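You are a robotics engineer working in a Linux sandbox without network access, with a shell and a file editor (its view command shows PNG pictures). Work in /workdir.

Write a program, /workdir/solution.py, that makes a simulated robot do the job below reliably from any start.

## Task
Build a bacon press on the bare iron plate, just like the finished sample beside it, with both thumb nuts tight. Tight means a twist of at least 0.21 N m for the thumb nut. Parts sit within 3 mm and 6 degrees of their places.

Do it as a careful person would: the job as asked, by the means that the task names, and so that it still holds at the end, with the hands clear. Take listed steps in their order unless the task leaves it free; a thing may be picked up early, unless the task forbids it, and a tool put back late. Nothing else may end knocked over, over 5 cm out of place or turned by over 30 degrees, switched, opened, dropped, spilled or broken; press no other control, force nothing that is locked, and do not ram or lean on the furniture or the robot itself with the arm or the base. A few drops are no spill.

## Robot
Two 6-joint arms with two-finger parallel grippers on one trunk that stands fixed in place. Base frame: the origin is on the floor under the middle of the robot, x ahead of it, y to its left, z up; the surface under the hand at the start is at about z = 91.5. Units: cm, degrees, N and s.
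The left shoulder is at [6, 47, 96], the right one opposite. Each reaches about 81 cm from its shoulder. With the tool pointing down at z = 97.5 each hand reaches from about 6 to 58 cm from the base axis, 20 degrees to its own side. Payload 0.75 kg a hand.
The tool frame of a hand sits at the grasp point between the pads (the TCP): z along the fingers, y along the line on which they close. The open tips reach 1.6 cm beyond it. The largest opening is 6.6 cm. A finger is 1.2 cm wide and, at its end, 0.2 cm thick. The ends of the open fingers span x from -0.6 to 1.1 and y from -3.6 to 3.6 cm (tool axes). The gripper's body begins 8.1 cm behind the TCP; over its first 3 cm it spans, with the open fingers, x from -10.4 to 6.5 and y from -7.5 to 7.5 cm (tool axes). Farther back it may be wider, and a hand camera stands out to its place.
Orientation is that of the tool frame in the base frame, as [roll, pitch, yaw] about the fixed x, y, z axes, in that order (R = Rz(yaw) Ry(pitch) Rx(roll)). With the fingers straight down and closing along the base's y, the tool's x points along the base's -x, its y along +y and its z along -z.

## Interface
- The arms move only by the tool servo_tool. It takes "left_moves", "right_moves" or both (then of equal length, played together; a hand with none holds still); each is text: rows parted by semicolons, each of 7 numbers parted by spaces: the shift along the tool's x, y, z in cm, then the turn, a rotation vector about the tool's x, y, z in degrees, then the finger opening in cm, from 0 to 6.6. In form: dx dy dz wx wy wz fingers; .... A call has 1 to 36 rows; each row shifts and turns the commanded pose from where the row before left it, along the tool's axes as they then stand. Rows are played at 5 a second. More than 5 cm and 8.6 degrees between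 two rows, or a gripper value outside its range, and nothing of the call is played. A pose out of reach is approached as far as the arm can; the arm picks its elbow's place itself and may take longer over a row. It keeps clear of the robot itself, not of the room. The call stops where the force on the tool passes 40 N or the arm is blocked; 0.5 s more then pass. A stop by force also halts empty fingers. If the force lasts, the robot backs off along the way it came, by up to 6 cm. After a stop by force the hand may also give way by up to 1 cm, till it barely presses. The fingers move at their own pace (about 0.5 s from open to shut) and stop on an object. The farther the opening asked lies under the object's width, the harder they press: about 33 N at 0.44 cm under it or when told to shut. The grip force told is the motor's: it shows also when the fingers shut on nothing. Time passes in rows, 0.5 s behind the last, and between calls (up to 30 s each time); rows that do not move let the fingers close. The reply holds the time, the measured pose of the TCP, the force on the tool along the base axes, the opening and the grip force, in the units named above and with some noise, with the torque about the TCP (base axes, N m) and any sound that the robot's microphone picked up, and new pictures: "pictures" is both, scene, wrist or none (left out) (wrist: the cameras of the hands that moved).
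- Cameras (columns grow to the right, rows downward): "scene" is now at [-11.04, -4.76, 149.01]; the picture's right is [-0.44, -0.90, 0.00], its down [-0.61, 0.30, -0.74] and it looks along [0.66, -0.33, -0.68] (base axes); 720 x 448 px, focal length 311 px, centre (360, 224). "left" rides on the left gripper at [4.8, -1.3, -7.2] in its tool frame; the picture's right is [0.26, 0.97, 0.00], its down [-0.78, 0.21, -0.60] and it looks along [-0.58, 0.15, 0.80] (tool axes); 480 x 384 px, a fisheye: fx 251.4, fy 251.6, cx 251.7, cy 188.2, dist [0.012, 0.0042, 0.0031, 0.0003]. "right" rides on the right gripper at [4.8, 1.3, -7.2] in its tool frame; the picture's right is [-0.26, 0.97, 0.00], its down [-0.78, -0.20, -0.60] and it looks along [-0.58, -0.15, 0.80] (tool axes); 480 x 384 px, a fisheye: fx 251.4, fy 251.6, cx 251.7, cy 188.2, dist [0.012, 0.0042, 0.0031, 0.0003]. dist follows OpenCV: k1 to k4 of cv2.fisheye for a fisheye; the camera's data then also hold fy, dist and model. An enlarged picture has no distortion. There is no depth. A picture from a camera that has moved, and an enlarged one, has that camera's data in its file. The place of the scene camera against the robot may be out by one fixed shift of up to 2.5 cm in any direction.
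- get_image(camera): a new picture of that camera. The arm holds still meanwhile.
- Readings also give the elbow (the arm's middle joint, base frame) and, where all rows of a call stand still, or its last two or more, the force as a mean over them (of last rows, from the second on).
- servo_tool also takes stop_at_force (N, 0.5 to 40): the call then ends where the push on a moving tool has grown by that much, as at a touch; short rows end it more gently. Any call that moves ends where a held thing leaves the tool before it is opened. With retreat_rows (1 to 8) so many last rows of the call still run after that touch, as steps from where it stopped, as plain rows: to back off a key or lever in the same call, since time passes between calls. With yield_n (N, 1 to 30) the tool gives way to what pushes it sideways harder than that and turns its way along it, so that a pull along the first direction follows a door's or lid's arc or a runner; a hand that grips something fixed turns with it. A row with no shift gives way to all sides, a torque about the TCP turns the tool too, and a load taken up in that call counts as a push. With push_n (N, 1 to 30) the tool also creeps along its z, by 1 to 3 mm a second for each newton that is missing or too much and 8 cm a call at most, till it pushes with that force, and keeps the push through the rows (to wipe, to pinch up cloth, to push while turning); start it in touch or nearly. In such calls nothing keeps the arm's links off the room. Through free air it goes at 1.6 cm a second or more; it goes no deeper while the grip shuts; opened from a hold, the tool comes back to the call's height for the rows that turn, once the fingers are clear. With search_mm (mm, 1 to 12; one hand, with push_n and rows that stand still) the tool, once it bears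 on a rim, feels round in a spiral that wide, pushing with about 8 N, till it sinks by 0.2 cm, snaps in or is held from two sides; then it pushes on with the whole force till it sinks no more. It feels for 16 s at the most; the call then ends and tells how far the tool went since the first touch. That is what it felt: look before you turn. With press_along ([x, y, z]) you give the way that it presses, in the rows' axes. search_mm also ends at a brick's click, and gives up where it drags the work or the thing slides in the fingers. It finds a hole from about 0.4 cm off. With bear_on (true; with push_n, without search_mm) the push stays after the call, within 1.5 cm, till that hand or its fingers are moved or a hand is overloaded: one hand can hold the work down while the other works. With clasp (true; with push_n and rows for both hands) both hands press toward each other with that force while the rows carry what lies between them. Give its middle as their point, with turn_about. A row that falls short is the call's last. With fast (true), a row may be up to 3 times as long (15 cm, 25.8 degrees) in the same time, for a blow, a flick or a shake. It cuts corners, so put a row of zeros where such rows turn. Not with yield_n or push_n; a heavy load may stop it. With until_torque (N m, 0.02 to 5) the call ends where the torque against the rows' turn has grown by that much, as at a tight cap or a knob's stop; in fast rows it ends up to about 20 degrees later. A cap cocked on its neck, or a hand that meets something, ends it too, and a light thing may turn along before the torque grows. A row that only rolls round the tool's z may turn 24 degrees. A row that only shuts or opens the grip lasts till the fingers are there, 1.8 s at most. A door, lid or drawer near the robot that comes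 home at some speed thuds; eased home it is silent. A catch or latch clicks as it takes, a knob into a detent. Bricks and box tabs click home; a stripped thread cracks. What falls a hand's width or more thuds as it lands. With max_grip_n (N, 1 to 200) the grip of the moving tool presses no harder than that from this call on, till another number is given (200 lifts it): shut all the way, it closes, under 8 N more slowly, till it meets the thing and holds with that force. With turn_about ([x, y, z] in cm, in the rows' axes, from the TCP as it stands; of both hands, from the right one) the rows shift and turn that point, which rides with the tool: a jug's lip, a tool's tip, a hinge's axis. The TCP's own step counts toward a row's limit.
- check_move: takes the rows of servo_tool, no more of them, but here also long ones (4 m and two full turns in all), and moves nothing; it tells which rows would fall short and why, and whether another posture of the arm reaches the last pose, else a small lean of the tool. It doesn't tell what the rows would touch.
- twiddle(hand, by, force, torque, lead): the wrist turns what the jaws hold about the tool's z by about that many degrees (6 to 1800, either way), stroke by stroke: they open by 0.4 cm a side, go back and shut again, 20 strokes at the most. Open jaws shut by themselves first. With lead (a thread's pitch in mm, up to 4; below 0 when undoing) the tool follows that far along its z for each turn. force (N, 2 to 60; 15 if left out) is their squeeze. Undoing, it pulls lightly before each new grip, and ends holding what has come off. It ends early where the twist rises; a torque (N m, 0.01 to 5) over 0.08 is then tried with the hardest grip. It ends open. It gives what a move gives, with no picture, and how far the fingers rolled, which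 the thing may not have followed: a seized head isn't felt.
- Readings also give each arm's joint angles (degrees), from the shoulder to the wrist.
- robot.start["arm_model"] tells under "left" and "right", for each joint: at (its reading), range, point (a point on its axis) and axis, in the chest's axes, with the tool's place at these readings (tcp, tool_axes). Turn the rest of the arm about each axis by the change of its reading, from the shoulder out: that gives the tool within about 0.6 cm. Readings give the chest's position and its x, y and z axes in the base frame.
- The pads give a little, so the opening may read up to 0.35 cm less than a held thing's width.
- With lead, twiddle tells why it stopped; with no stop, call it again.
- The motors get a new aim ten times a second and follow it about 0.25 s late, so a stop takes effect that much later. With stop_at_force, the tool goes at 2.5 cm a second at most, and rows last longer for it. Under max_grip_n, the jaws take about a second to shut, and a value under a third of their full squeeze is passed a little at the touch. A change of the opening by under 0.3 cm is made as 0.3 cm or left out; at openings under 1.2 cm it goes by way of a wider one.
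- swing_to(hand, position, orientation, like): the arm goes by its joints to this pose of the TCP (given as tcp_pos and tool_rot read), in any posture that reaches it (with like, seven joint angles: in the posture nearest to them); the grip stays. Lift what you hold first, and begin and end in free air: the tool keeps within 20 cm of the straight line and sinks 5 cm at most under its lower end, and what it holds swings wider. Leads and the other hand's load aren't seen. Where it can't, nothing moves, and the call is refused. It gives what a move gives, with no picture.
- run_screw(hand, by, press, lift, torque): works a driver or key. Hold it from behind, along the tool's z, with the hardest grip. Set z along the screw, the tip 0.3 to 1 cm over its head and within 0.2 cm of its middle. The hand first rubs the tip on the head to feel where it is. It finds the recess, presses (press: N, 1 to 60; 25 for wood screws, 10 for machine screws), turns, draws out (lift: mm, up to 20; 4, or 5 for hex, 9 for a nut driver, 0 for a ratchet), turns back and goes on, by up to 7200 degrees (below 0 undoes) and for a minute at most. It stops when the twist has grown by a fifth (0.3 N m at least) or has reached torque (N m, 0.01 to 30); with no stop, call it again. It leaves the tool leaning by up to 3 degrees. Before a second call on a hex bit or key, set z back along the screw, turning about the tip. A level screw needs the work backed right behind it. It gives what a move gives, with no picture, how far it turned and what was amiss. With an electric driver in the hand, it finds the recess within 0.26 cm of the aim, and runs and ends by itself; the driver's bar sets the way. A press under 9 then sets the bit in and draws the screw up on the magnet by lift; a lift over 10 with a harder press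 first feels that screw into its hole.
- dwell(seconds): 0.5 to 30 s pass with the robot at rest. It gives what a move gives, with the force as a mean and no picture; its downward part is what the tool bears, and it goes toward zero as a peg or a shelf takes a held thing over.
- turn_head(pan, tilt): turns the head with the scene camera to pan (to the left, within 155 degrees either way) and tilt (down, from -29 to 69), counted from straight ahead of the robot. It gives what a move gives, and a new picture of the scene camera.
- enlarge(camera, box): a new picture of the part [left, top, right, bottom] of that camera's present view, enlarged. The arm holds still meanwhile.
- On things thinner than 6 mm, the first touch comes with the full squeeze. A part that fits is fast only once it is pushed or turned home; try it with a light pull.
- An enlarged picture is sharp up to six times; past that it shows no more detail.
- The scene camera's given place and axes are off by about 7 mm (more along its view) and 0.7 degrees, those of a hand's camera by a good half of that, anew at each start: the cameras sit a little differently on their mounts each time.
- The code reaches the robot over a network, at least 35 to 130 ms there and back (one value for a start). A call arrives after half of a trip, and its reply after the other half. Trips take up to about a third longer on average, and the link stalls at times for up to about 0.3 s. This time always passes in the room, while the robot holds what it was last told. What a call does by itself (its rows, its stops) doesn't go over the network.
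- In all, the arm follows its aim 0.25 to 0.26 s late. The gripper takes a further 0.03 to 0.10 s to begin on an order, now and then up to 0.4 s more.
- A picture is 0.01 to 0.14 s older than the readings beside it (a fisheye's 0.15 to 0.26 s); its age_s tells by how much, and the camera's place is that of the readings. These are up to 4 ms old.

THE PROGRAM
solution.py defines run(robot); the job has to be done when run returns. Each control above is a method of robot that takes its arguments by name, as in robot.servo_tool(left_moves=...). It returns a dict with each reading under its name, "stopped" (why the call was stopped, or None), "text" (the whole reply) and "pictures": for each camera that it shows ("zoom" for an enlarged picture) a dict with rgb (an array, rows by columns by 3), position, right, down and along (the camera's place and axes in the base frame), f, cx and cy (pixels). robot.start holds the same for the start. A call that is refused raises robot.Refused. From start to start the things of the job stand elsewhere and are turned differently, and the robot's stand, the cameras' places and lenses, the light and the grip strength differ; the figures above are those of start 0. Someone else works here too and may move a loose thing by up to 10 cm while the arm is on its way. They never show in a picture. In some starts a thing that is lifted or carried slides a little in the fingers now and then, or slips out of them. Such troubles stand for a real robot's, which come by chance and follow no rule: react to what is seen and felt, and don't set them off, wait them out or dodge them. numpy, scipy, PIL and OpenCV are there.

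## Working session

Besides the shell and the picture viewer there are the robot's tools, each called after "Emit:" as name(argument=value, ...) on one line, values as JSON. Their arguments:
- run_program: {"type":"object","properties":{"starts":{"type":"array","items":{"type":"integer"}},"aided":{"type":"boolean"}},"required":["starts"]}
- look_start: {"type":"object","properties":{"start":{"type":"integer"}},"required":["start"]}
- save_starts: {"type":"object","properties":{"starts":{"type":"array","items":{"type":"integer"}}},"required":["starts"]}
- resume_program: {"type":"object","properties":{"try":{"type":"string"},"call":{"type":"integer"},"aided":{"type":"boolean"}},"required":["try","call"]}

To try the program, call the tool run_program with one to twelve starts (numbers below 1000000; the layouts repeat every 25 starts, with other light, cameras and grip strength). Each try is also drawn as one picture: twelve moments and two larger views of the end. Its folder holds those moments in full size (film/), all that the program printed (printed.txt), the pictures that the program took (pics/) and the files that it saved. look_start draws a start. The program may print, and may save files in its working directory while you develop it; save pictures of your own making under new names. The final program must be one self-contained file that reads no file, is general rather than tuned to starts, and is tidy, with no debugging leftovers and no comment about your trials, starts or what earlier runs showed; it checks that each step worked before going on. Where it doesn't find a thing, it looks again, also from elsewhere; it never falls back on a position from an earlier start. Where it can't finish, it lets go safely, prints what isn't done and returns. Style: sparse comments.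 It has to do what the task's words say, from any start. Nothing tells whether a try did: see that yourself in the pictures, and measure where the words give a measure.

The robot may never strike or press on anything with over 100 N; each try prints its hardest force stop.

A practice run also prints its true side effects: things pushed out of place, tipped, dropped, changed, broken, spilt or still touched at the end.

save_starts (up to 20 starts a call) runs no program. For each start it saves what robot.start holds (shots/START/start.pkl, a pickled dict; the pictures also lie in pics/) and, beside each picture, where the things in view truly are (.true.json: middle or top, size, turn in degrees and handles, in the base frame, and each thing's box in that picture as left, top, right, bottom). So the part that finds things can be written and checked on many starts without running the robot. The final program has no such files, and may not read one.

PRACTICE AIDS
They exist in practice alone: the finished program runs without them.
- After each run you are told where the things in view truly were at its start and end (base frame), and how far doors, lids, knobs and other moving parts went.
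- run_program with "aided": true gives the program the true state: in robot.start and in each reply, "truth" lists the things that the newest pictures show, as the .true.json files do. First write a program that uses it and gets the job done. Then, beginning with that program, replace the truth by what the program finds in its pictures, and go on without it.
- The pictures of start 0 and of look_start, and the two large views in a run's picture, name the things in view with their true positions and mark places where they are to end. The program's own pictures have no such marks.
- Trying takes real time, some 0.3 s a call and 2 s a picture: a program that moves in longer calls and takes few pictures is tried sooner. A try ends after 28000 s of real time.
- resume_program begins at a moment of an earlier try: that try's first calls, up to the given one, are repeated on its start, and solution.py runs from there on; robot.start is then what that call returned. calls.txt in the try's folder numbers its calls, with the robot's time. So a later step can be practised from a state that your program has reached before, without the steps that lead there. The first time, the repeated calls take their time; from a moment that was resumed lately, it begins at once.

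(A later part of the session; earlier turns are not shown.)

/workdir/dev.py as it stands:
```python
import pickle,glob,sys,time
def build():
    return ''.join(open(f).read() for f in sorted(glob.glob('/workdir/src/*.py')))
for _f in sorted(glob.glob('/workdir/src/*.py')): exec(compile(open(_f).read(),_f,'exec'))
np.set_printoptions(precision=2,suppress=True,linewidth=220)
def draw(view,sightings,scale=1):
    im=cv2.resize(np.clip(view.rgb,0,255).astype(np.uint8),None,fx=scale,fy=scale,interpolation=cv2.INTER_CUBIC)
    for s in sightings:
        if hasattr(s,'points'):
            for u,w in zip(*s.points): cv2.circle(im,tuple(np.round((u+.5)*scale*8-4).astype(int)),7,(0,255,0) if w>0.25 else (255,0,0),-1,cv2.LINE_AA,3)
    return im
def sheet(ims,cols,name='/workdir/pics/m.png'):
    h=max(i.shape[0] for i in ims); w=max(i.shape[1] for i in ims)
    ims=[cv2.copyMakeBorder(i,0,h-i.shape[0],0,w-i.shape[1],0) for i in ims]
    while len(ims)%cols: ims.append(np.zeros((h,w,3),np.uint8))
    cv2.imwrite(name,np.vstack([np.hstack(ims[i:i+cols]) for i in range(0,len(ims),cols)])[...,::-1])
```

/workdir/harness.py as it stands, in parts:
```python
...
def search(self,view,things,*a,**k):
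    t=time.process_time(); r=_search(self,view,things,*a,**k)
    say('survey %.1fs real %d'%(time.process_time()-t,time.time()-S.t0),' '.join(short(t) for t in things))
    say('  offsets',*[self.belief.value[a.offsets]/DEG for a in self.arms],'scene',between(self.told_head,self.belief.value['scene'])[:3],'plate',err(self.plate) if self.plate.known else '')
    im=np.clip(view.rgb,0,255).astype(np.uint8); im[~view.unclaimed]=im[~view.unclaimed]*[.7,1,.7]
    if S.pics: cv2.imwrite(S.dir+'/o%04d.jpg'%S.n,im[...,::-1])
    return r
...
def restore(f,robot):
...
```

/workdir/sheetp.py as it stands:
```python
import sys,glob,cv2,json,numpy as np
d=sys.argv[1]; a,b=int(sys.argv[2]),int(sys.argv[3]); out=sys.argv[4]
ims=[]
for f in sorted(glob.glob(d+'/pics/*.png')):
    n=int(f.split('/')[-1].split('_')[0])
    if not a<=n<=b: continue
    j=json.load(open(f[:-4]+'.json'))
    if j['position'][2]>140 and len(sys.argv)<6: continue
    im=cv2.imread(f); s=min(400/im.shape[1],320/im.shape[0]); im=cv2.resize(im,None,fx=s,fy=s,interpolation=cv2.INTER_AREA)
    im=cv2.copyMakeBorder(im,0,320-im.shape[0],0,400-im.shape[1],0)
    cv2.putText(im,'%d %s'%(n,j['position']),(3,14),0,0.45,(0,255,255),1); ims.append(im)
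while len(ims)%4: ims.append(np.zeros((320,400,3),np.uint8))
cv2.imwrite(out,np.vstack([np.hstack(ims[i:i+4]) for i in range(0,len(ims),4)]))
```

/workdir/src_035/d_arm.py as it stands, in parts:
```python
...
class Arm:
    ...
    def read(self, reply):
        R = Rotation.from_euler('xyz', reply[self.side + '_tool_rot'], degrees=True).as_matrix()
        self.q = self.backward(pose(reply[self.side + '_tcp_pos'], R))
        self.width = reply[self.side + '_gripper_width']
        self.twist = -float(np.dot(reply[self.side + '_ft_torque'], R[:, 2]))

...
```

View /workdir/pics/a157.png

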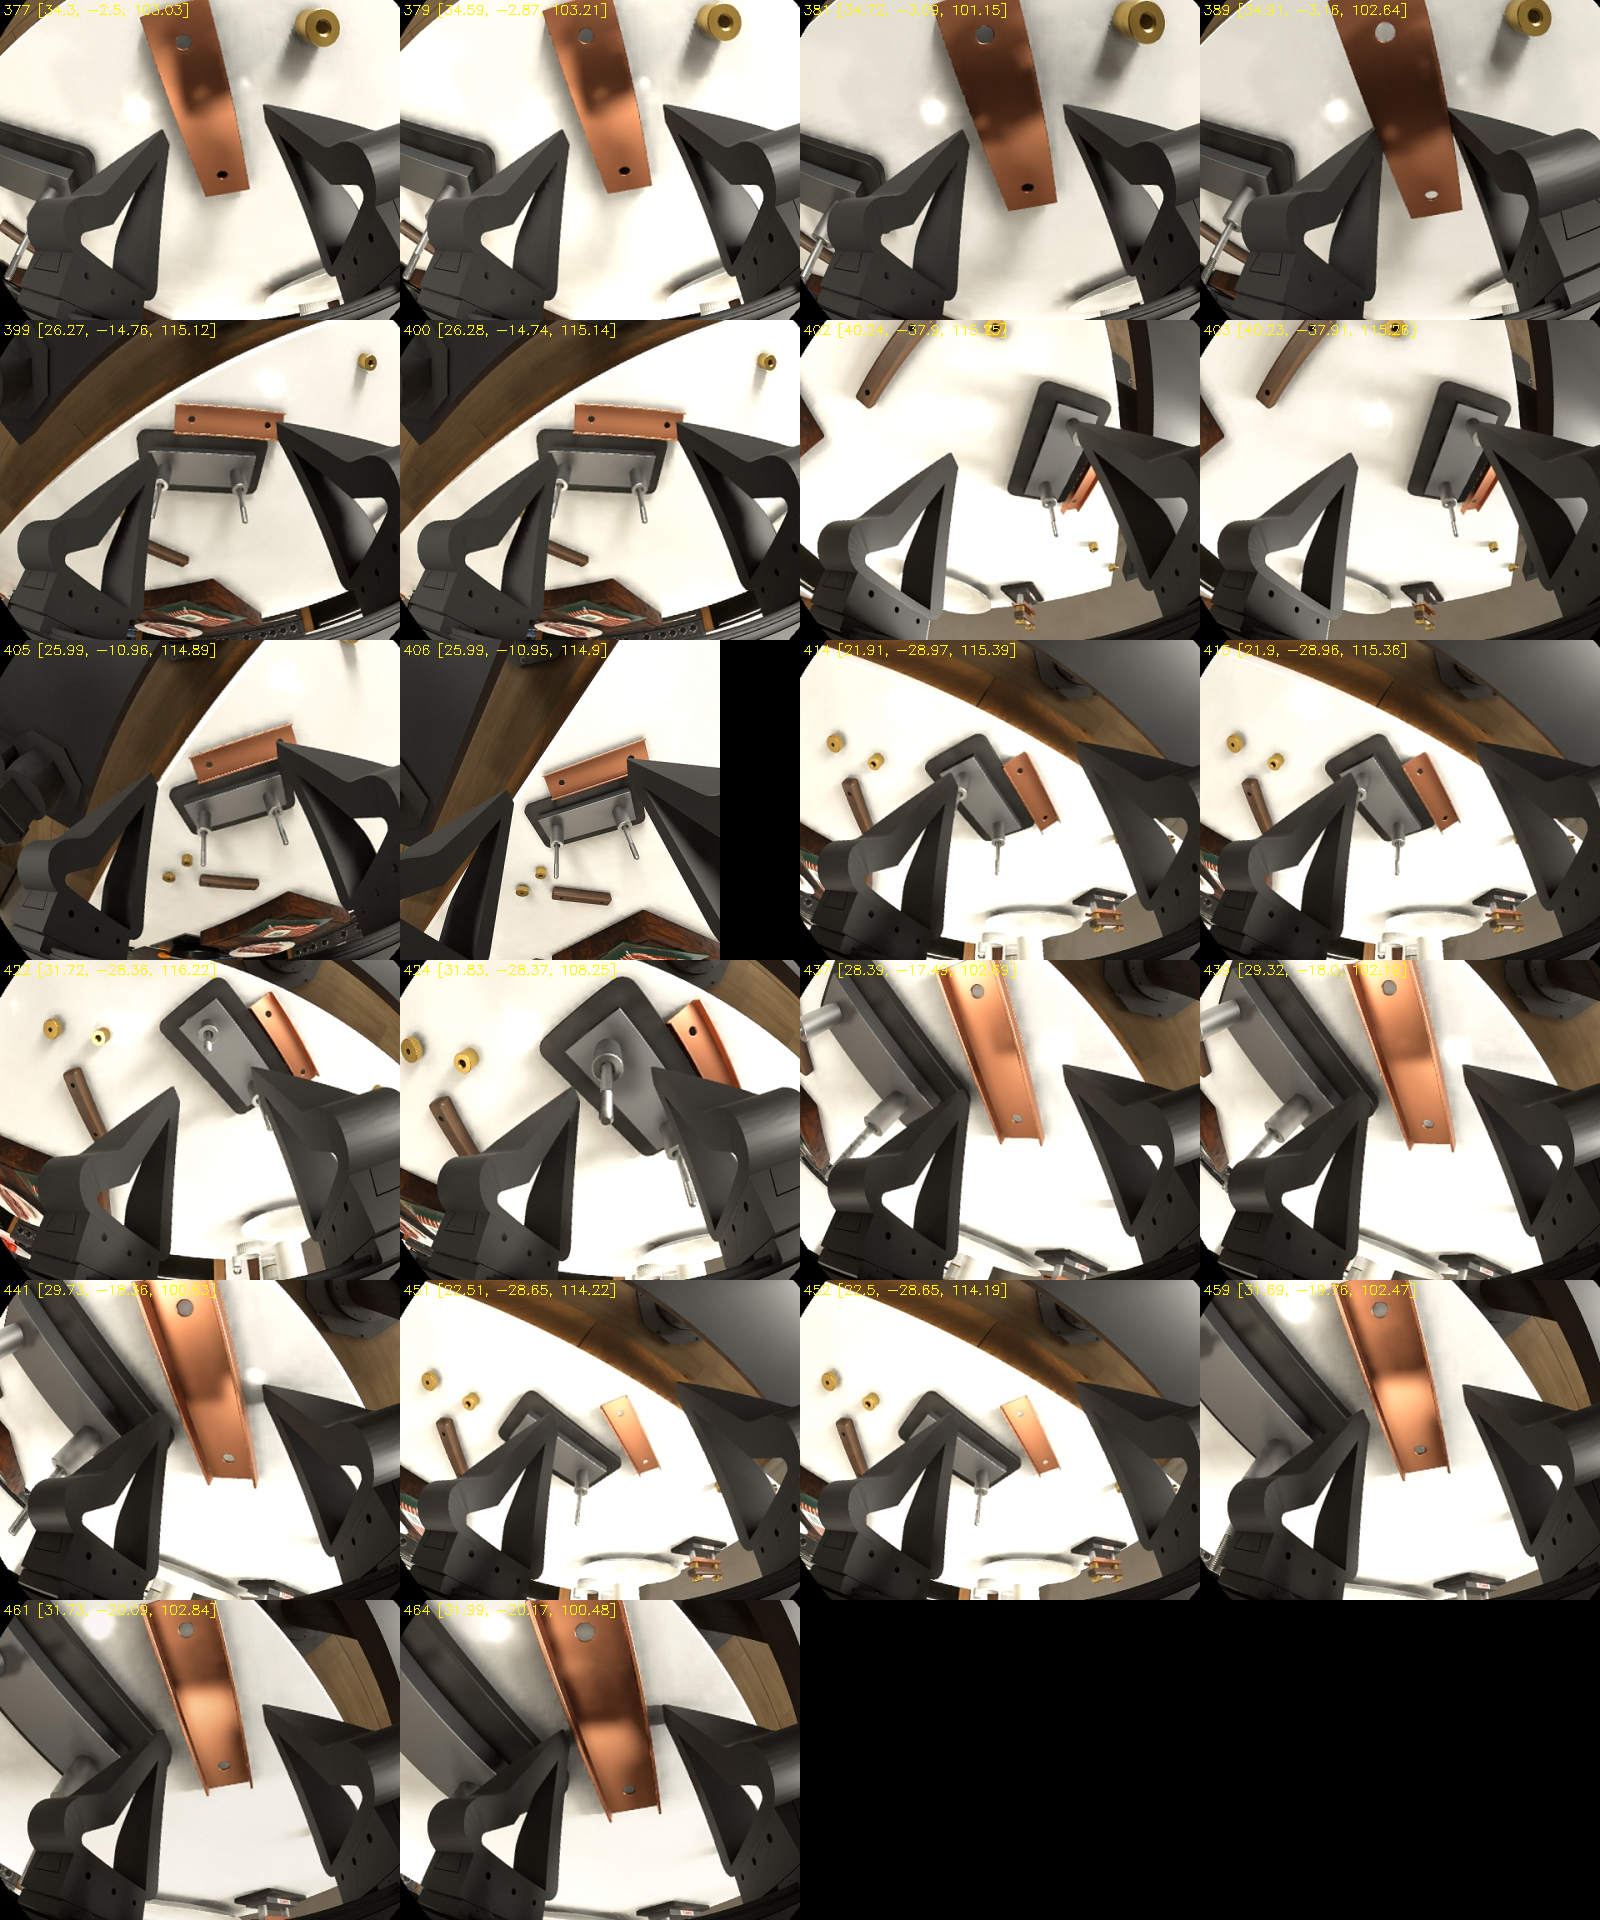

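View /workdir/pics/a158.png

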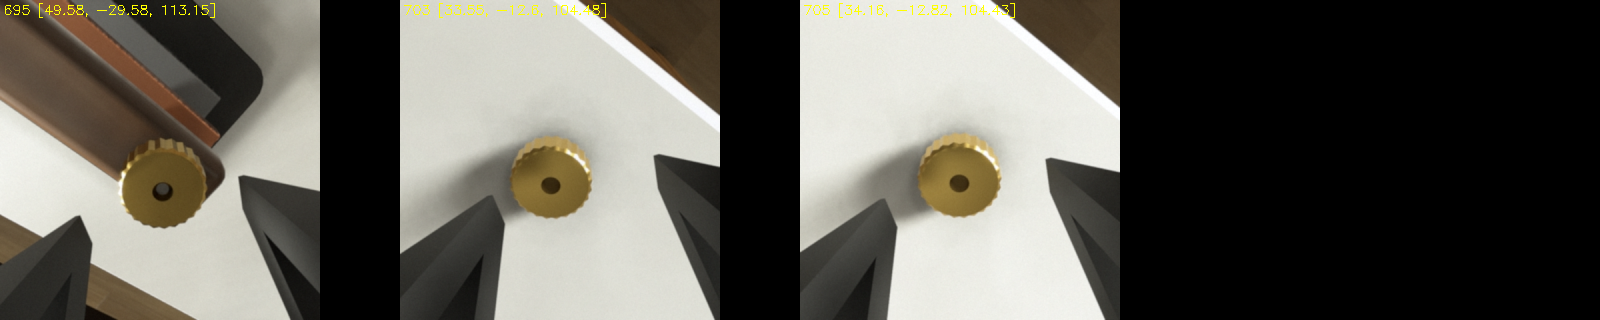

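View /workdir/pics/a149.png

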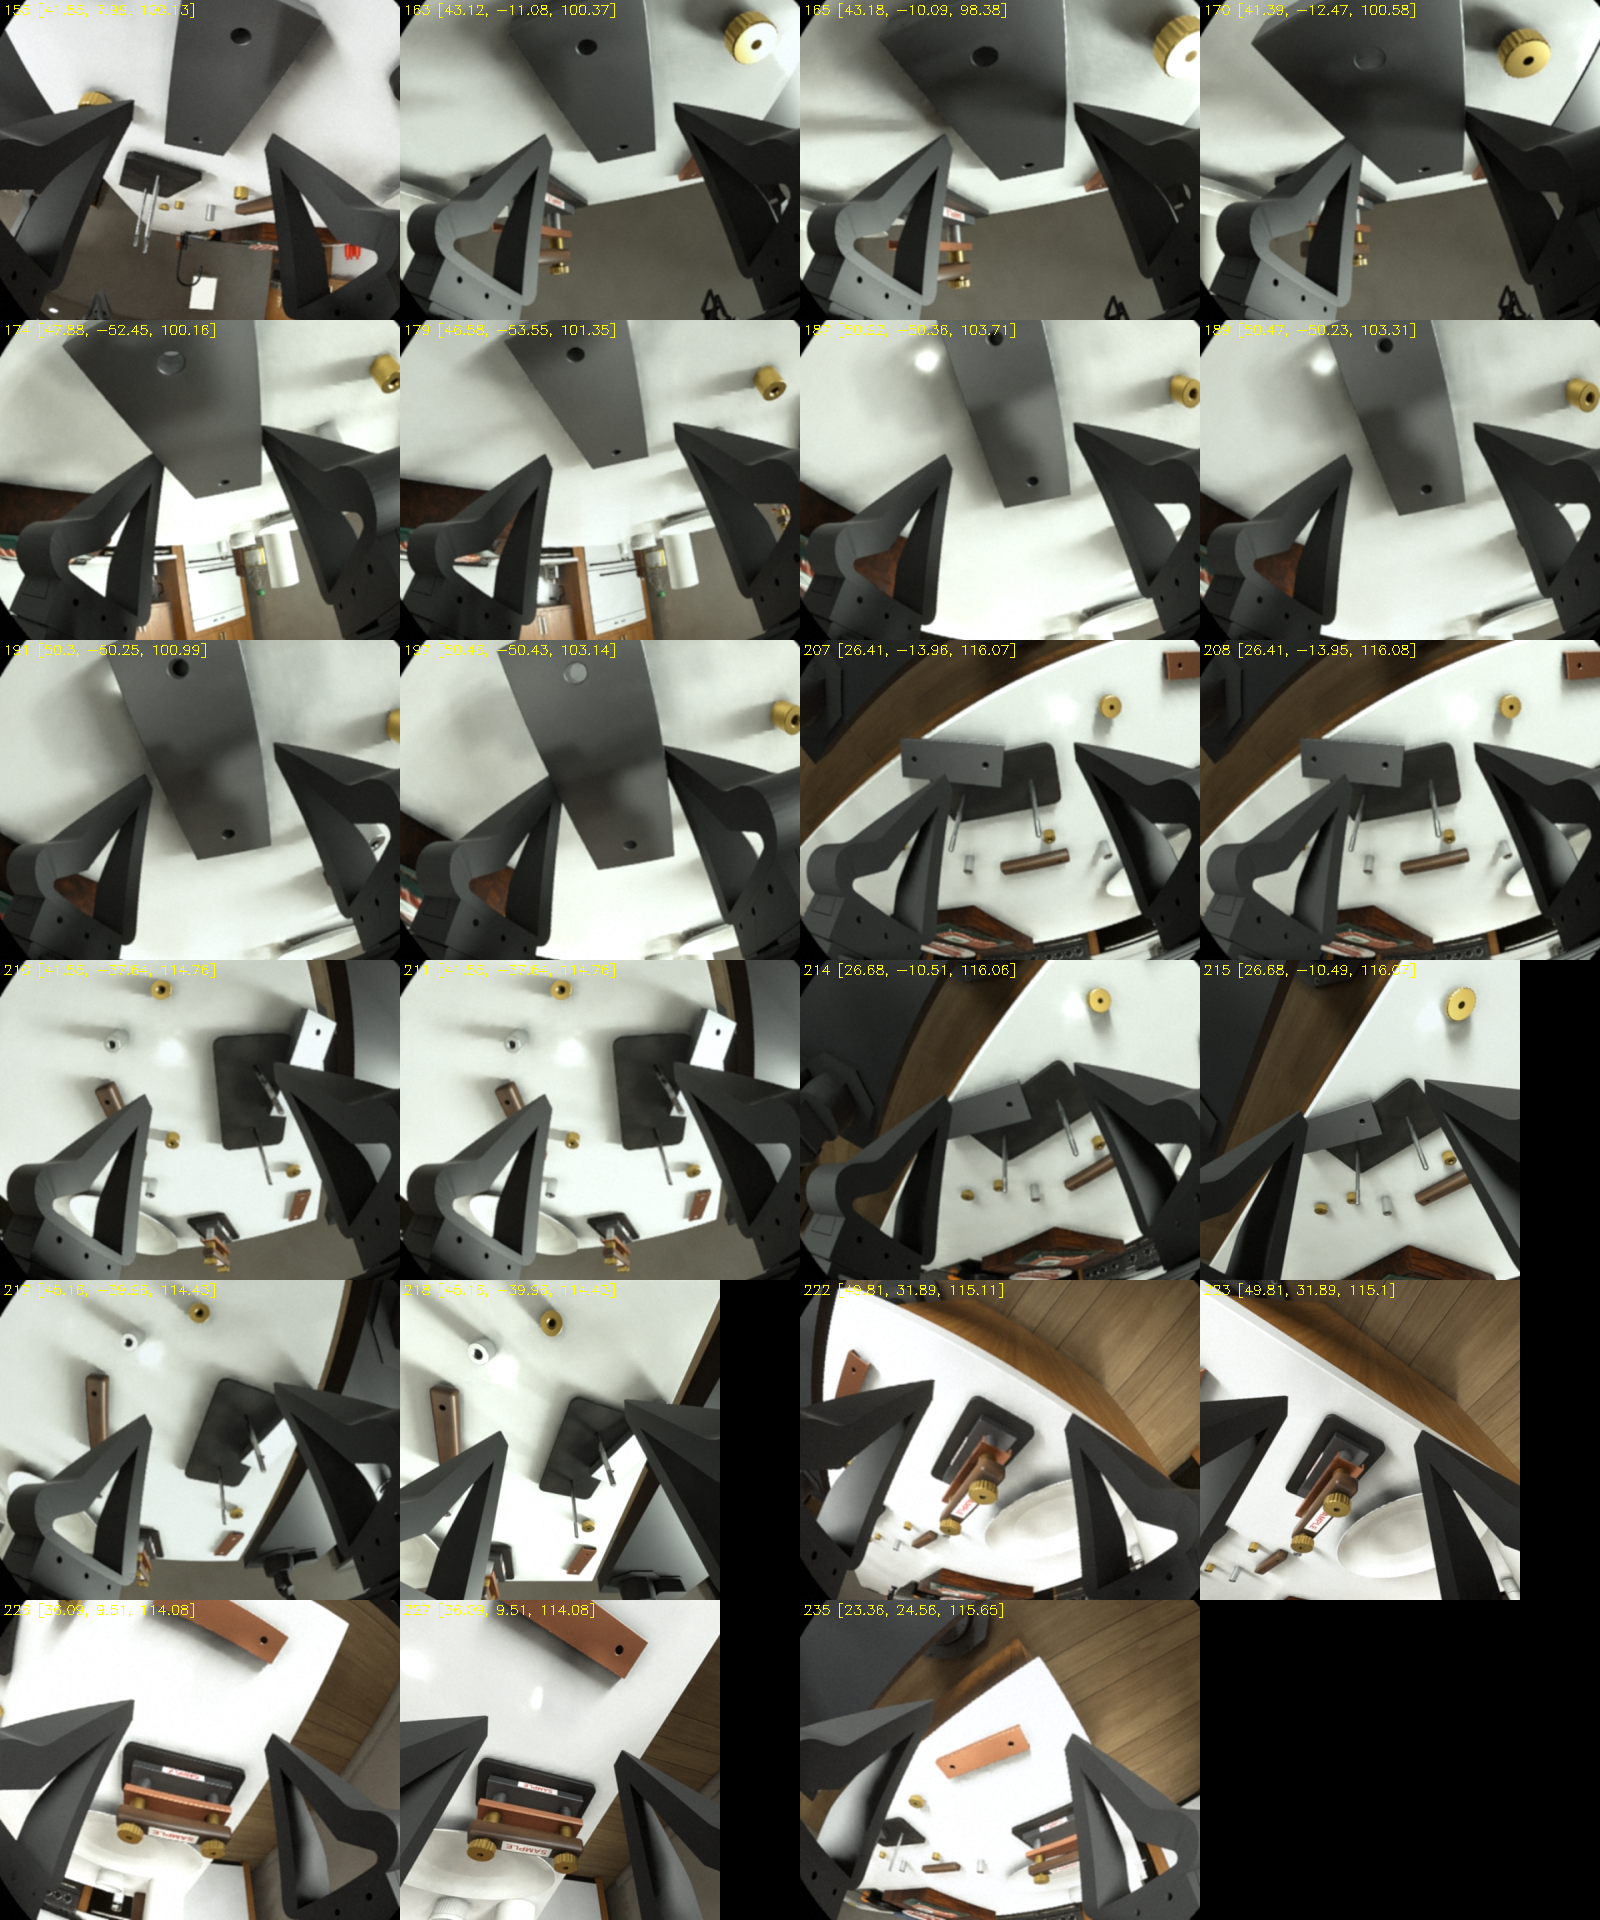

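```bash
cd /workdir && python3 sheetp.py runs/037_start157 470 630 pics/a157.png; python3 sheetp.py runs/037_start158 703 735 pics/a158.png; sed -n 668,720p runs/037_start158/calls.txt | tr '\n' ';'; cat runs/037_start158/printed.txt; cat > tsim.py <<'E'
from dev import *
import dev
class R:
    class Refused(Exception): pass
def bare(run):
    """a Builder from some checkpoint, for planning experiments"""
    import harness
    return harness.restore(run,None)
E
ls runs/036_start139/ck*; cat t41.py | head -40; cat drops.py
```

```text
668 921.8 s get_image;669 922.8 s enlarge;670 927.3 s servo_tool;671 927.4 s get_image;672 928.7 s enlarge;673 934.1 s servo_tool;674 934.2 s get_image;675 935.1 s enlarge;676 958.8 s servo_tool;677 958.9 s get_image;678 959.8 s enlarge;679 996.2 s servo_tool;680 996.4 s get_image;681 997.4 s enlarge;682 1006.0 s servo_tool;683 1006.1 s get_image;684 1006.2 s enlarge;685 1039.7 s servo_tool;686 1039.8 s get_image;687 1039.9 s enlarge;688 1044.2 s servo_tool;689 1044.4 s get_image;690 1045.7 s enlarge;691 1049.4 s servo_tool;692 1049.5 s get_image;693 1050.2 s enlarge;694 1055.1 s servo_tool;695 1057.7 s servo_tool;696 1057.8 s get_image;697 1057.9 s enlarge;698 1061.9 s servo_tool;699 1064.6 s servo_tool;700 1064.7 s get_image;701 1064.8 s enlarge;702 1071.3 s servo_tool;703 1071.4 s get_image;704 1072.8 s enlarge;705 1105.4 s servo_tool;706 1105.5 s get_image;707 1106.8 s enlarge;708 1140.6 s servo_tool;709 1143.6 s servo_tool;710 1143.7 s get_image;711 1143.9 s enlarge;712 1147.9 s servo_tool;713 1148.0 s enlarge;714 1148.1 s enlarge;715 1148.2 s enlarge;716 1148.4 s enlarge;717 1154.6 s servo_tool;718 1154.7 s get_image;719 1155.5 s enlarge;720 1160.1 s servo_tool;Setback: the right arm stopped (stopped in row 4 (right hand): the held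 thing left the tool; the commanded pose is now the measured one).
Setback: the grip does not lie on its seat.
Setback: the right arm stopped (stopped in row 4 (right hand): the held thing left the tool; the commanded pose is now the measured one).
Giving up: the nut is nowhere to be seen.
Not done: mounting a nut, tightening the nuts.
runs/036_start139/ck0002.pk
runs/036_start139/ck0016.pk
runs/036_start139/ck0038.pk
runs/036_start139/ck0062.pk
runs/036_start139/ck0076.pk
runs/036_start139/ck0090.pk
runs/036_start139/ck0112.pk
runs/036_start139/ck0138.pk
runs/036_start139/ck0180.pk
runs/036_start139/ck0216.pk
runs/036_start139/ck0256.pk
runs/036_start139/ck0276.pk
runs/036_start139/ck0349.pk
runs/036_start139/ck0386.pk
runs/036_start139/ck0410.pk
runs/036_start139/ck0445.pk
runs/036_start139/ck0480.pk
runs/036_start139/ck0537.pk
runs/036_start139/ck0599.pk
runs/036_start139/ck0627.pk
runs/036_start139/ck0655.pk
runs/036_start139/ck0684.pk
# how often can the shield be turned over at the spot that set_aside / relay picks?
from harness import *
import io,contextlib,re
S.out=open('/dev/null','w')
for s in sys.argv[1:]:
    d='runs/033_start'+s; L=open(d+'/dev.txt').read().split('\n'); cks=sorted(int(f[2:6]) for f in os.listdir(d) if f.startswith('ck'))
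    n=[int(l[:4]) for l in L if re.search(r' take shield',l)][-1]; ck=max(c for c in cks if c<n)
    def body(B):
        B.survey(); sh=next(t for t in B.things if t.name=='shield'); r=[]; sh.upturned=True
        for k in range(2):
            p=B.plan_relay(sh,())
            if not p: break
            sh.put(p[2],on_top(1,1)); t=B.plan_turn(sh,sh.locate()); r.append('%d,%d/%d:%s'%(*sh.xy,wrap(yaw_of(p[2])-B.right.outward(sh.xy),np.pi)/DEG,'ok' if t else '-'))
        print(s,*r,file=sys.stderr)
    with contextlib.redirect_stdout(io.StringIO()): offline(d,ck,body)
# practice only: lets parts fall near the plate on purpose, to exercise the recovery
from harness import *
def saboteur(robot,todo,until):
    rng=np.random.default_rng(int(robot.start['pictures']['scene']['rgb'].sum())+len(todo)); todo=list(todo); thread=Builder.thread
    def bad(self,part,x,yaw):
        if part.name not in todo: return thread(self,part,x,yaw)
        todo.remove(part.name); arm=self.right
        for _ in range(50):
            off=np.r_[rng.uniform(-3,3),rng.choice([-1,1])*rng.uniform(0.5,5.5),0]*(0.6 if part.shape.small else 1); turn=rng.choice([0,0,1])*rng.uniform(-60,60)*DEG
            T=self.setting(part,self.on_stud(x,HOVER)@pose(off,about_z(turn)),yaw)
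            if arm.reaches(T,3,arm.laden): break
        self.travel(arm,T); arm.grip(min(6.6,arm.width+0.8)); arm.grip(0.0)
        r=self.robot.get_image(camera='right'); cv2.imwrite('drop%04d.jpg'%S.n,r['pictures']['right']['rgb'][...,::-1])
        P=inv(self.plate.locate()); c=[t for t in S.truth if part.name in t['name']]
        say('DROP',part.name,off,int(turn/DEG),[(apply(P,t['centre']).round(1).tolist(),t['tilt'],int(wrap(t['yaw']*DEG-yaw_of(self.plate.locate()),np.pi)/DEG)) for t in c])
        raise Setback('dropped')
    Builder.thread=bad
    advance=Builder.advance
    def adv(self):
        if len(self.mounted)>=until: raise Hopeless('experiment over')
        return advance(self)
    Builder.advance=adv
```

View /workdir/pics/a157.png

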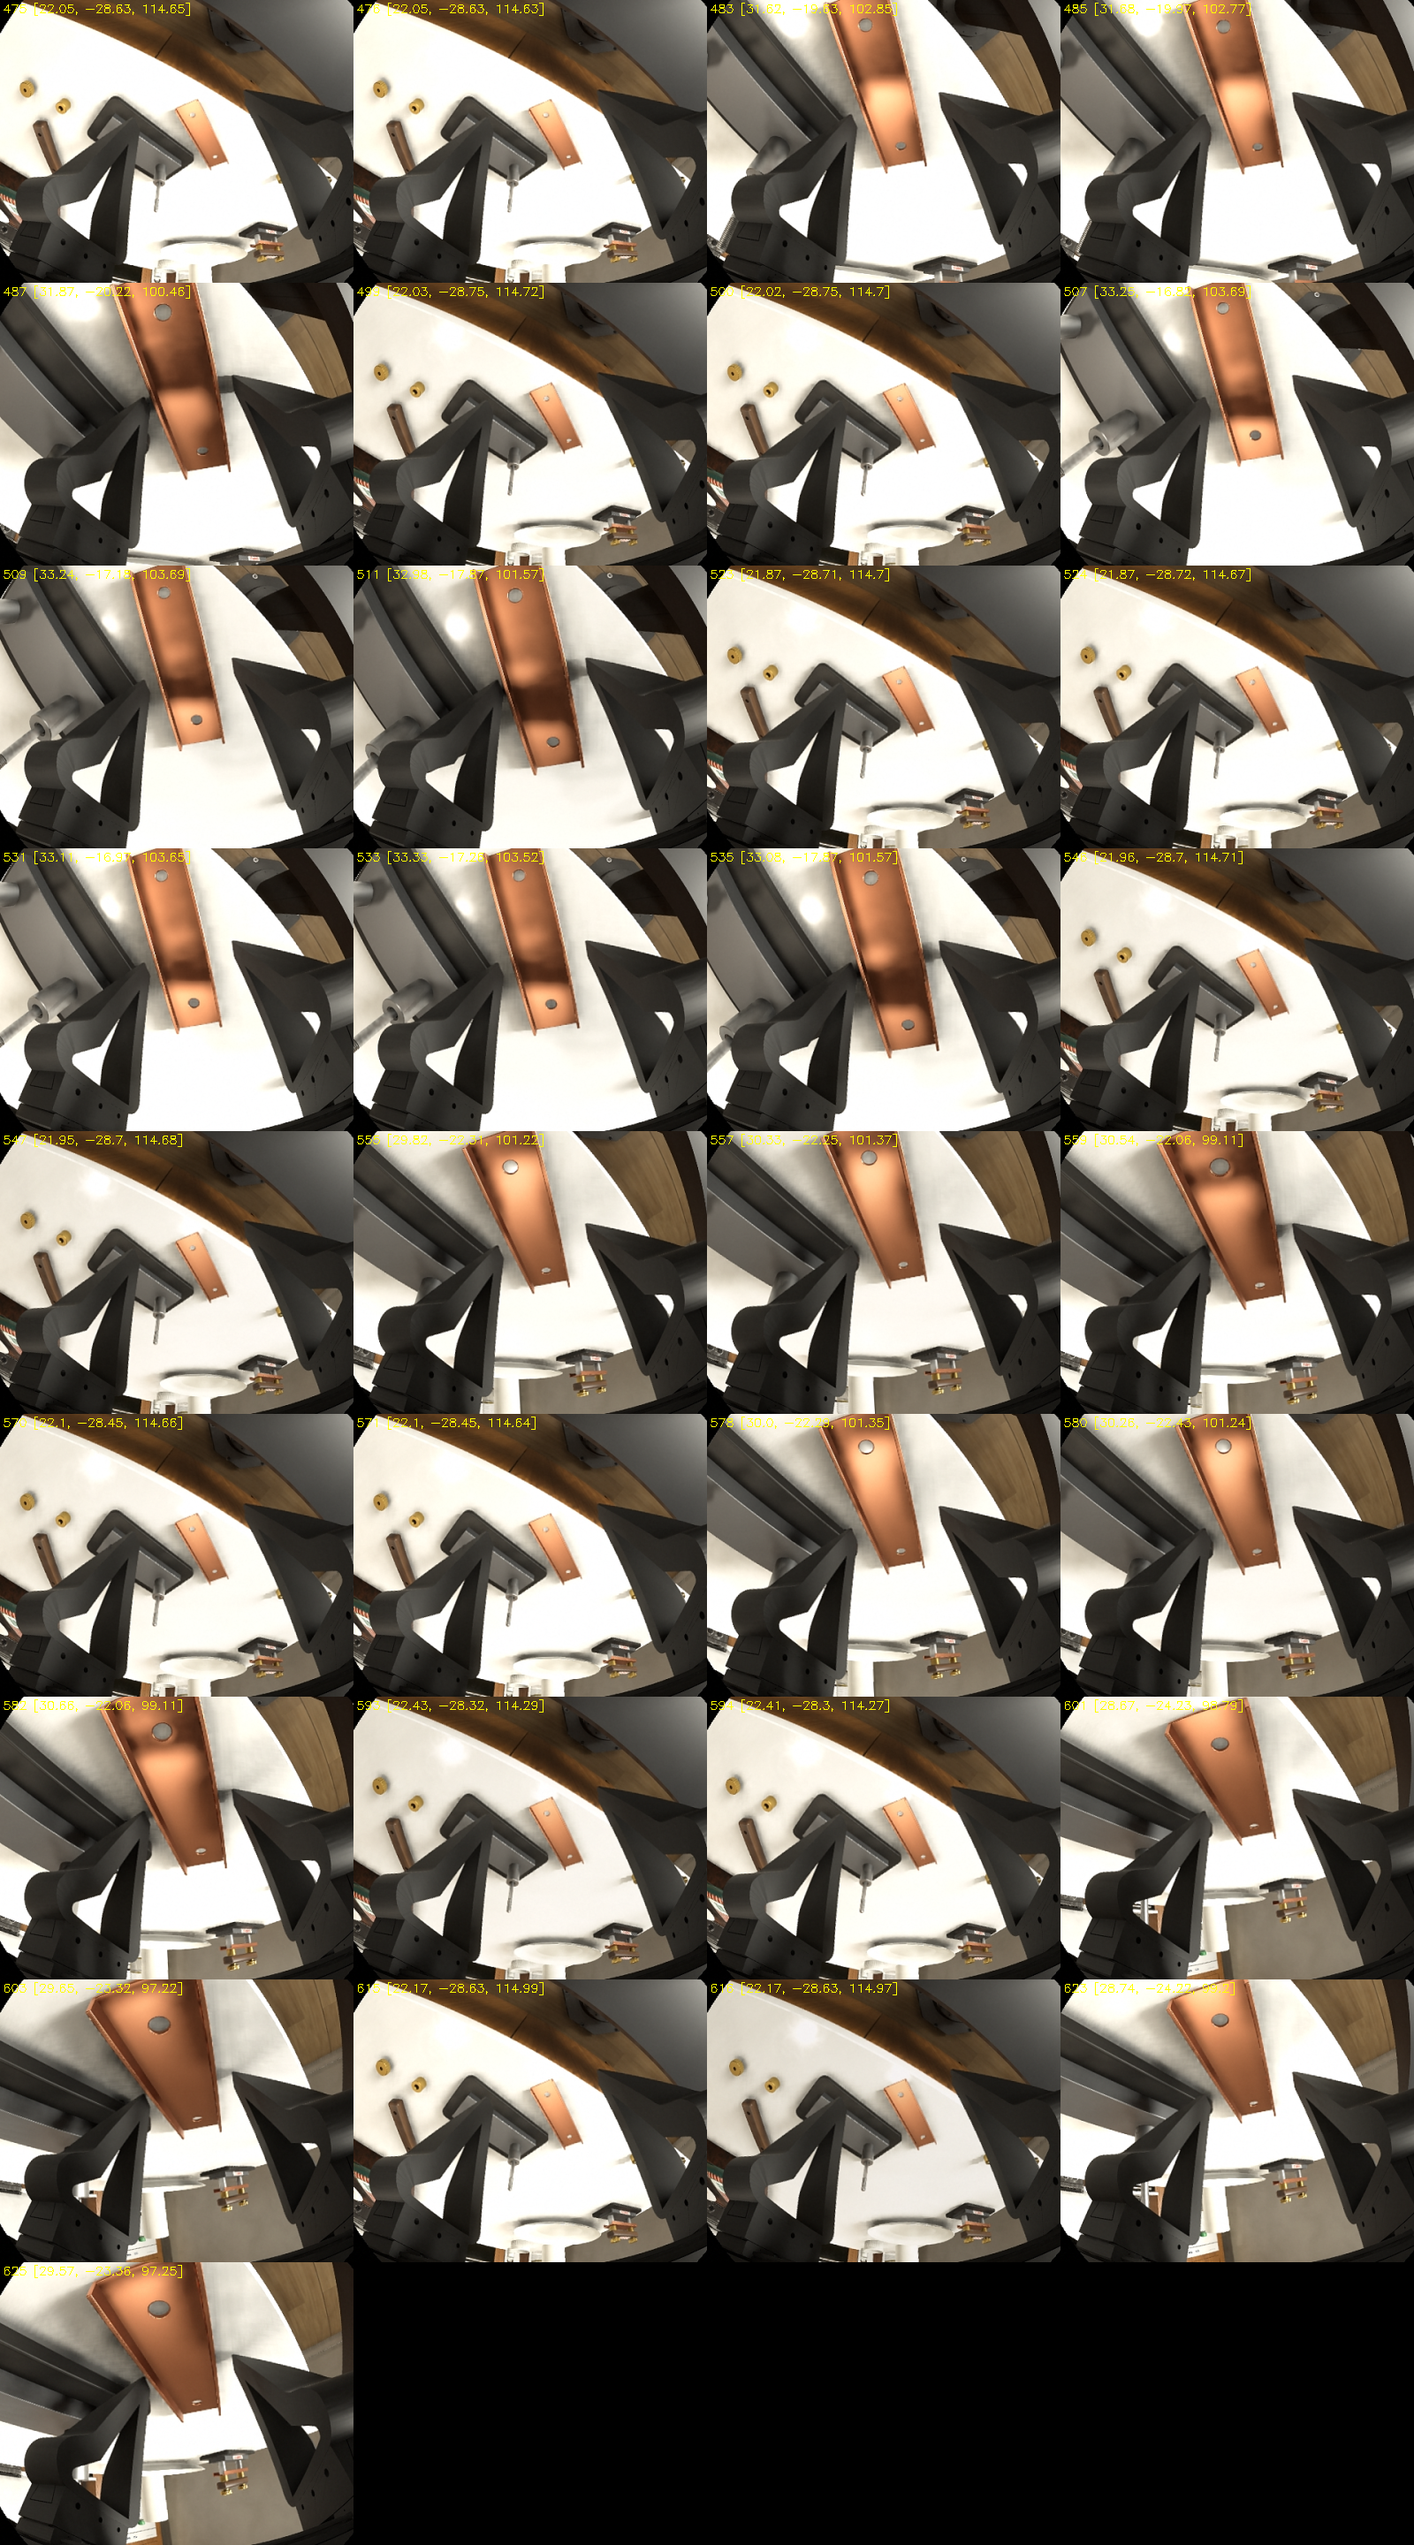

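View /workdir/pics/a158.png

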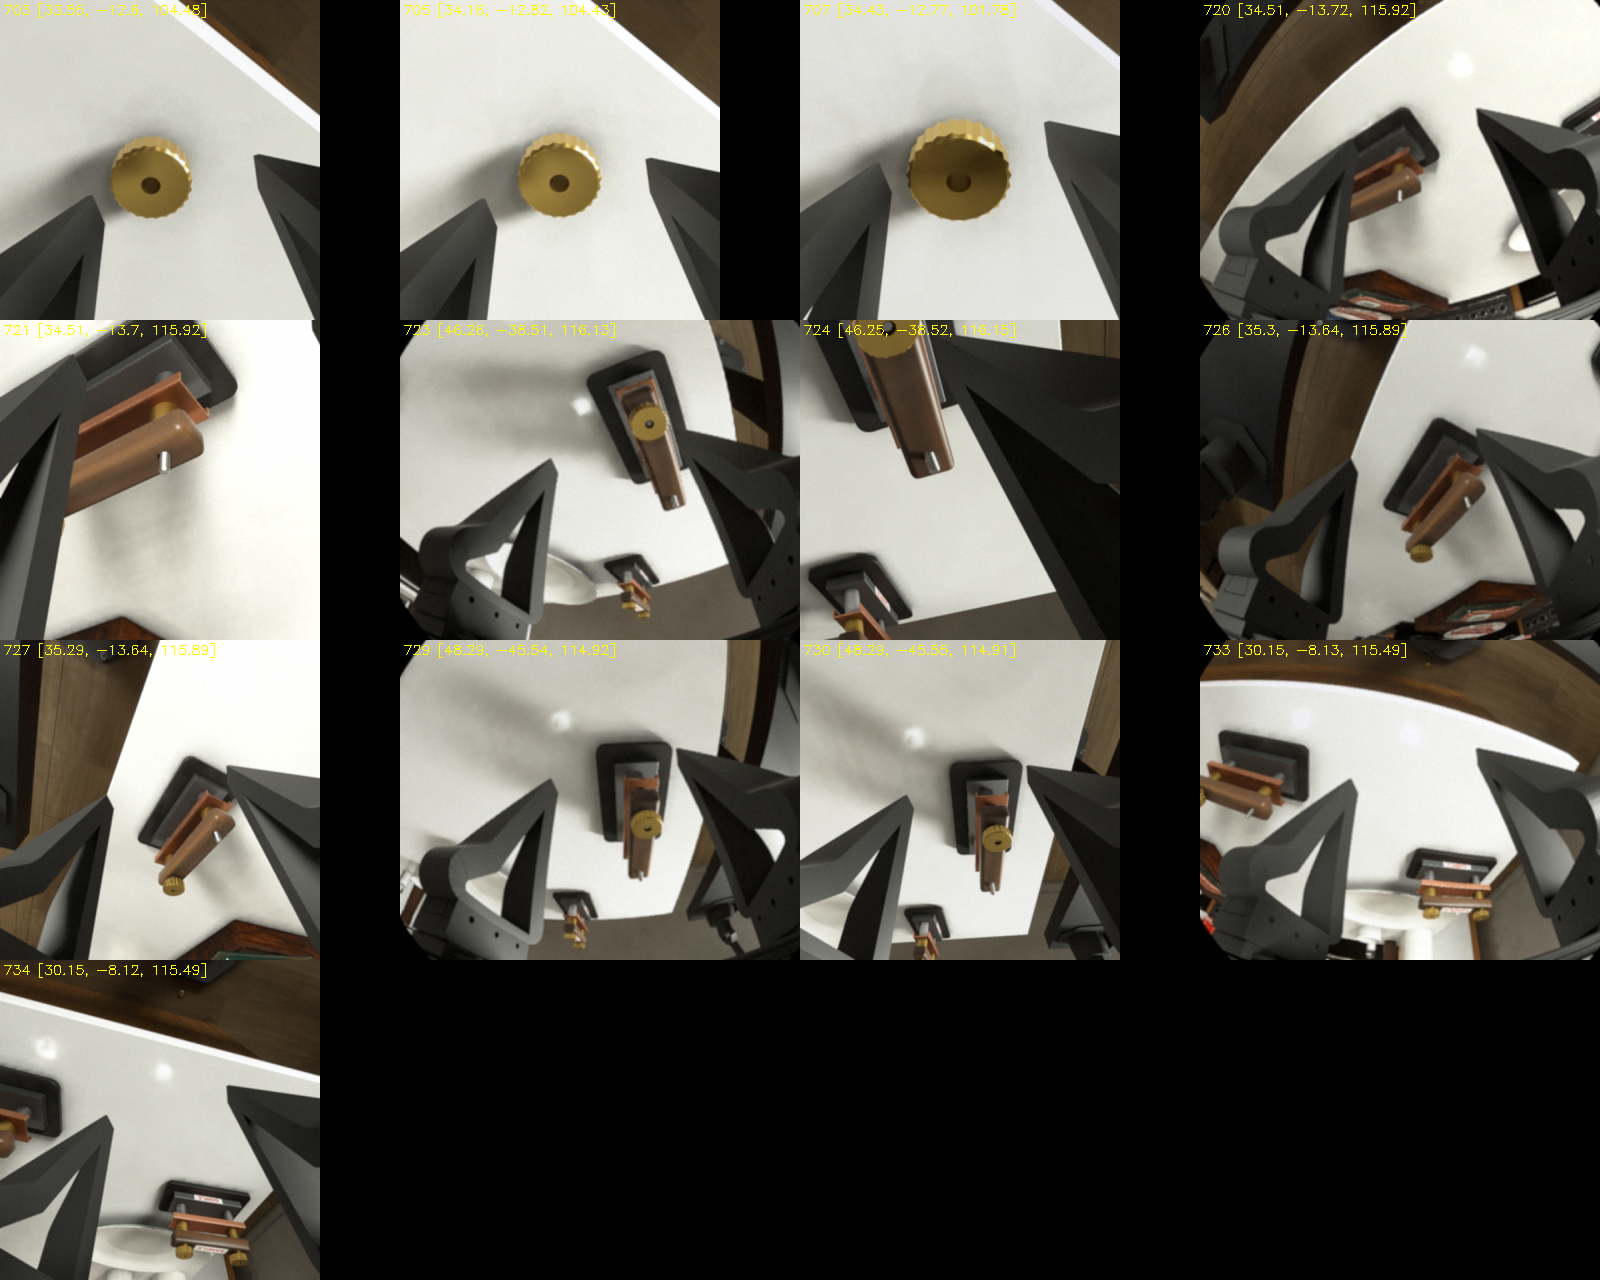

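```bash
cd /workdir && cat > t42.py <<'E'
# slips in logged runs: where was the part before, where after
from harness import *
import re
for f in sorted(glob.glob('runs/0[23]*/dev.txt')):
    L=open(f).read().split('\n')
    for i,l in enumerate(L):
        if 'STOPPED' in l and 'held thing left' in l:
            j=max(k for k in range(i) if re.search(r' take \w',L[k])) if any(re.search(r' take \w',x) for x in L[:i]) else None
            if j is None: continue
            name=re.search(r' take ([a-z ]+)',L[j]).group(1)
            go=next(x for x in L[i:] if ' go ' in x); p=re.search(r'\[(.*?)\]',go).group(1)
            nxt=next((x for x in L[i:] if re.search(r' see (lying |upturned )?'+name.split()[-1]+' OK',x) and 'true' in x and 'sd' in x),'')
            ex=next((x for x in L[i:i+60] if 'examine' in x),'')
            print(f[5:-8],name,re.search(r'row \d+',l).group(0),'tool',p,'|',ex[11:].strip())
E
python3 t42.py 2>&1 | tail -70
```

```text
020_start37 grip row 5 tool  45.96 -50.44 108.19 | examine grip[ 45.7 -48.3]
020_start41 ferrule row 5 tool 40.76 15.23 95.93 | examine ferrule[40.6 15.6]
020_start41 grip row 4 tool  44.31 -52.2   96.46 | examine grip[ 43.9 -52.2]
020_start43 weight row 5 tool 51.16 17.83 97.88 | examine weight[51.5 17.4]
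021_start43 shield row 5 tool 40.93 15.81 96.69 | examine shield[40.6 15.7]
021_start43 grip row 3 tool  61.98 -22.61  96.58 | examine grip[ 64.9 -22.6]
021_start48 spacer row 7 tool  51.99 -22.27 108.75 | examine lying spacer[ 58.9 -36.8]
021_start48 nut row 6 tool  35.43  -8.17 106.83 | examine upturned nut[33.3 -3.8]
028_start49 grip row 4 tool  58.31 -25.32  96.48 | examine grip[ 57.6 -25.6]
028_start53 weight row 8 tool  41.61  12.2  109.11 | examine weight[43.9 10.6]
028_start53 grip row 1 tool  42.18 -48.24  96.6  | examine grip[ 41.8 -48.2]
028_start53 nut row 7 tool  49.47 -29.35 108.23 | 
028_start55 ferrule row 7 tool  44.38 -36.   108.3  | examine lying ferrule[ 37.6 -31.8]
028_start58 nut row 10 tool  49.29 -30.7  108.37 | 
028_start58 weight row 32 tool  45.54 -31.83 111.65 | 
029_start16 weight row 5 tool  54.55 -39.96  97.56 | examine weight[ 54.7 -40.3]
029_start16 weight row 6 tool  43.67 -30.12 107.43 | examine weight[ 51.2 -33.9]
029_start16 grip row 8 tool  43.96 -50.09  96.23 | examine grip[ 43.5 -49. ]
029_start16 grip row 4 tool  42.35 -53.9   96.18 | examine grip[ 42.2 -54.3]
029_start16 grip row 4 tool  44.62 -53.93  96.15 | examine grip[ 44.1 -53.9]
029_start3 weight row 31 tool  50.82 -27.53 108.98 | examine weight[ 50.1 -26.4]
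029_start32 weight row 4 tool 37.79 -6.17 97.16 | examine weight[38.1 -6.3]
029_start38 nut row 7 tool  43.49 -31.49  98.09 | examine nut[ 41.8 -27.2]
029_start45 shield row 13 tool 44.29 -9.06 99.63 | examine shield[43.1 -5.8]
029_start48 nut row 8 tool  39.72 -10.55  95.97 | examine nut[38.4 -9.2]
029_start52 ferrule row 4 tool  56.51 -34.87  96.05 | examine ferrule[ 55.6 -35.1]
029_start52 weight row 5 tool  45.38 -11.4   97.07 | examine weight[ 45.6 -11.8]
029_start52 weight row 5 tool  44.83 -13.08  97.56 | examine weight[ 44.4 -13.1]
029_start53 grip row 10 tool  48.8  -30.36  95.86 | examine grip[ 48.7 -27.4]
029_start53 shield row 4 tool 32.89 14.84 99.38 | examine shield[32.2 15.6]
029_start53 grip row 12 tool  43.58 -37.19  96.97 | examine grip[ 43.4 -40.2]
029_start53 nut row 10 tool  44.02 -26.76 105.19 | examine nut[ 52.3 -55. ]
029_start58 nut row 4 tool  47.3  -23.34  95.98 | examine nut[ 47.1 -23. ]
029_start58 spacer row 8 tool  52.81 -35.47  98.49 | examine spacer[ 53.4 -39.9]
030_start1 weight row 4 tool  45.31 -22.33  97.84 | examine weight[ 53.9 -24.6]
030_start11 weight row 5 tool 27.99 -2.68 94.56 | 
030_start15 weight row 25 tool  47.89 -20.32 110.03 | 
030_start4 nut row 11 tool  47.52 -30.66  97.67 | examine nut[ 43.1 -21.8]
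032_start90 weight row 4 tool  52.85 -49.93  96.88 | examine weight[ 52.4 -50.1]
032_start96 grip row 9 tool  49.65 -44.26  95.8  | examine grip[ 51.  -40.8]
032_start96 weight row 5 tool 43.92 -2.82 97.66 | examine weight[44.  -2.4]
032_start96 weight row 5 tool  42.5  -37.23  97.83 | examine weight[ 44.1 -37.9]
032_start96 shield row 4 tool 37.71  4.19 95.49 | examine shield[37.4  4.1]
033_start100 spacer row 19 tool  42.25 -45.79  96.77 | examine spacer[ 42.2 -44.1]
033_start100 ferrule row 4 tool  42.36 -42.06  95.8  | examine ferrule[ 42.3 -41.9]
033_start115 shield row 4 tool  42.22 -41.86  95.45 | examine shield[ 41.8 -41.8]
036_start135 weight row 4 tool 41.15 -1.65 98.08 | examine weight[40.9 -1.5]
036_start135 shield row 10 tool  50.87 -34.89  97.92 | 
036_start136 spacer row 10 tool  60.53 -26.65  97.09 | examine spacer[ 60.6 -21.7]
036_start141 lying spacer row 26 tool 49.78 -6.06 96.71 | examine lying spacer[46.2 -1.5]
```

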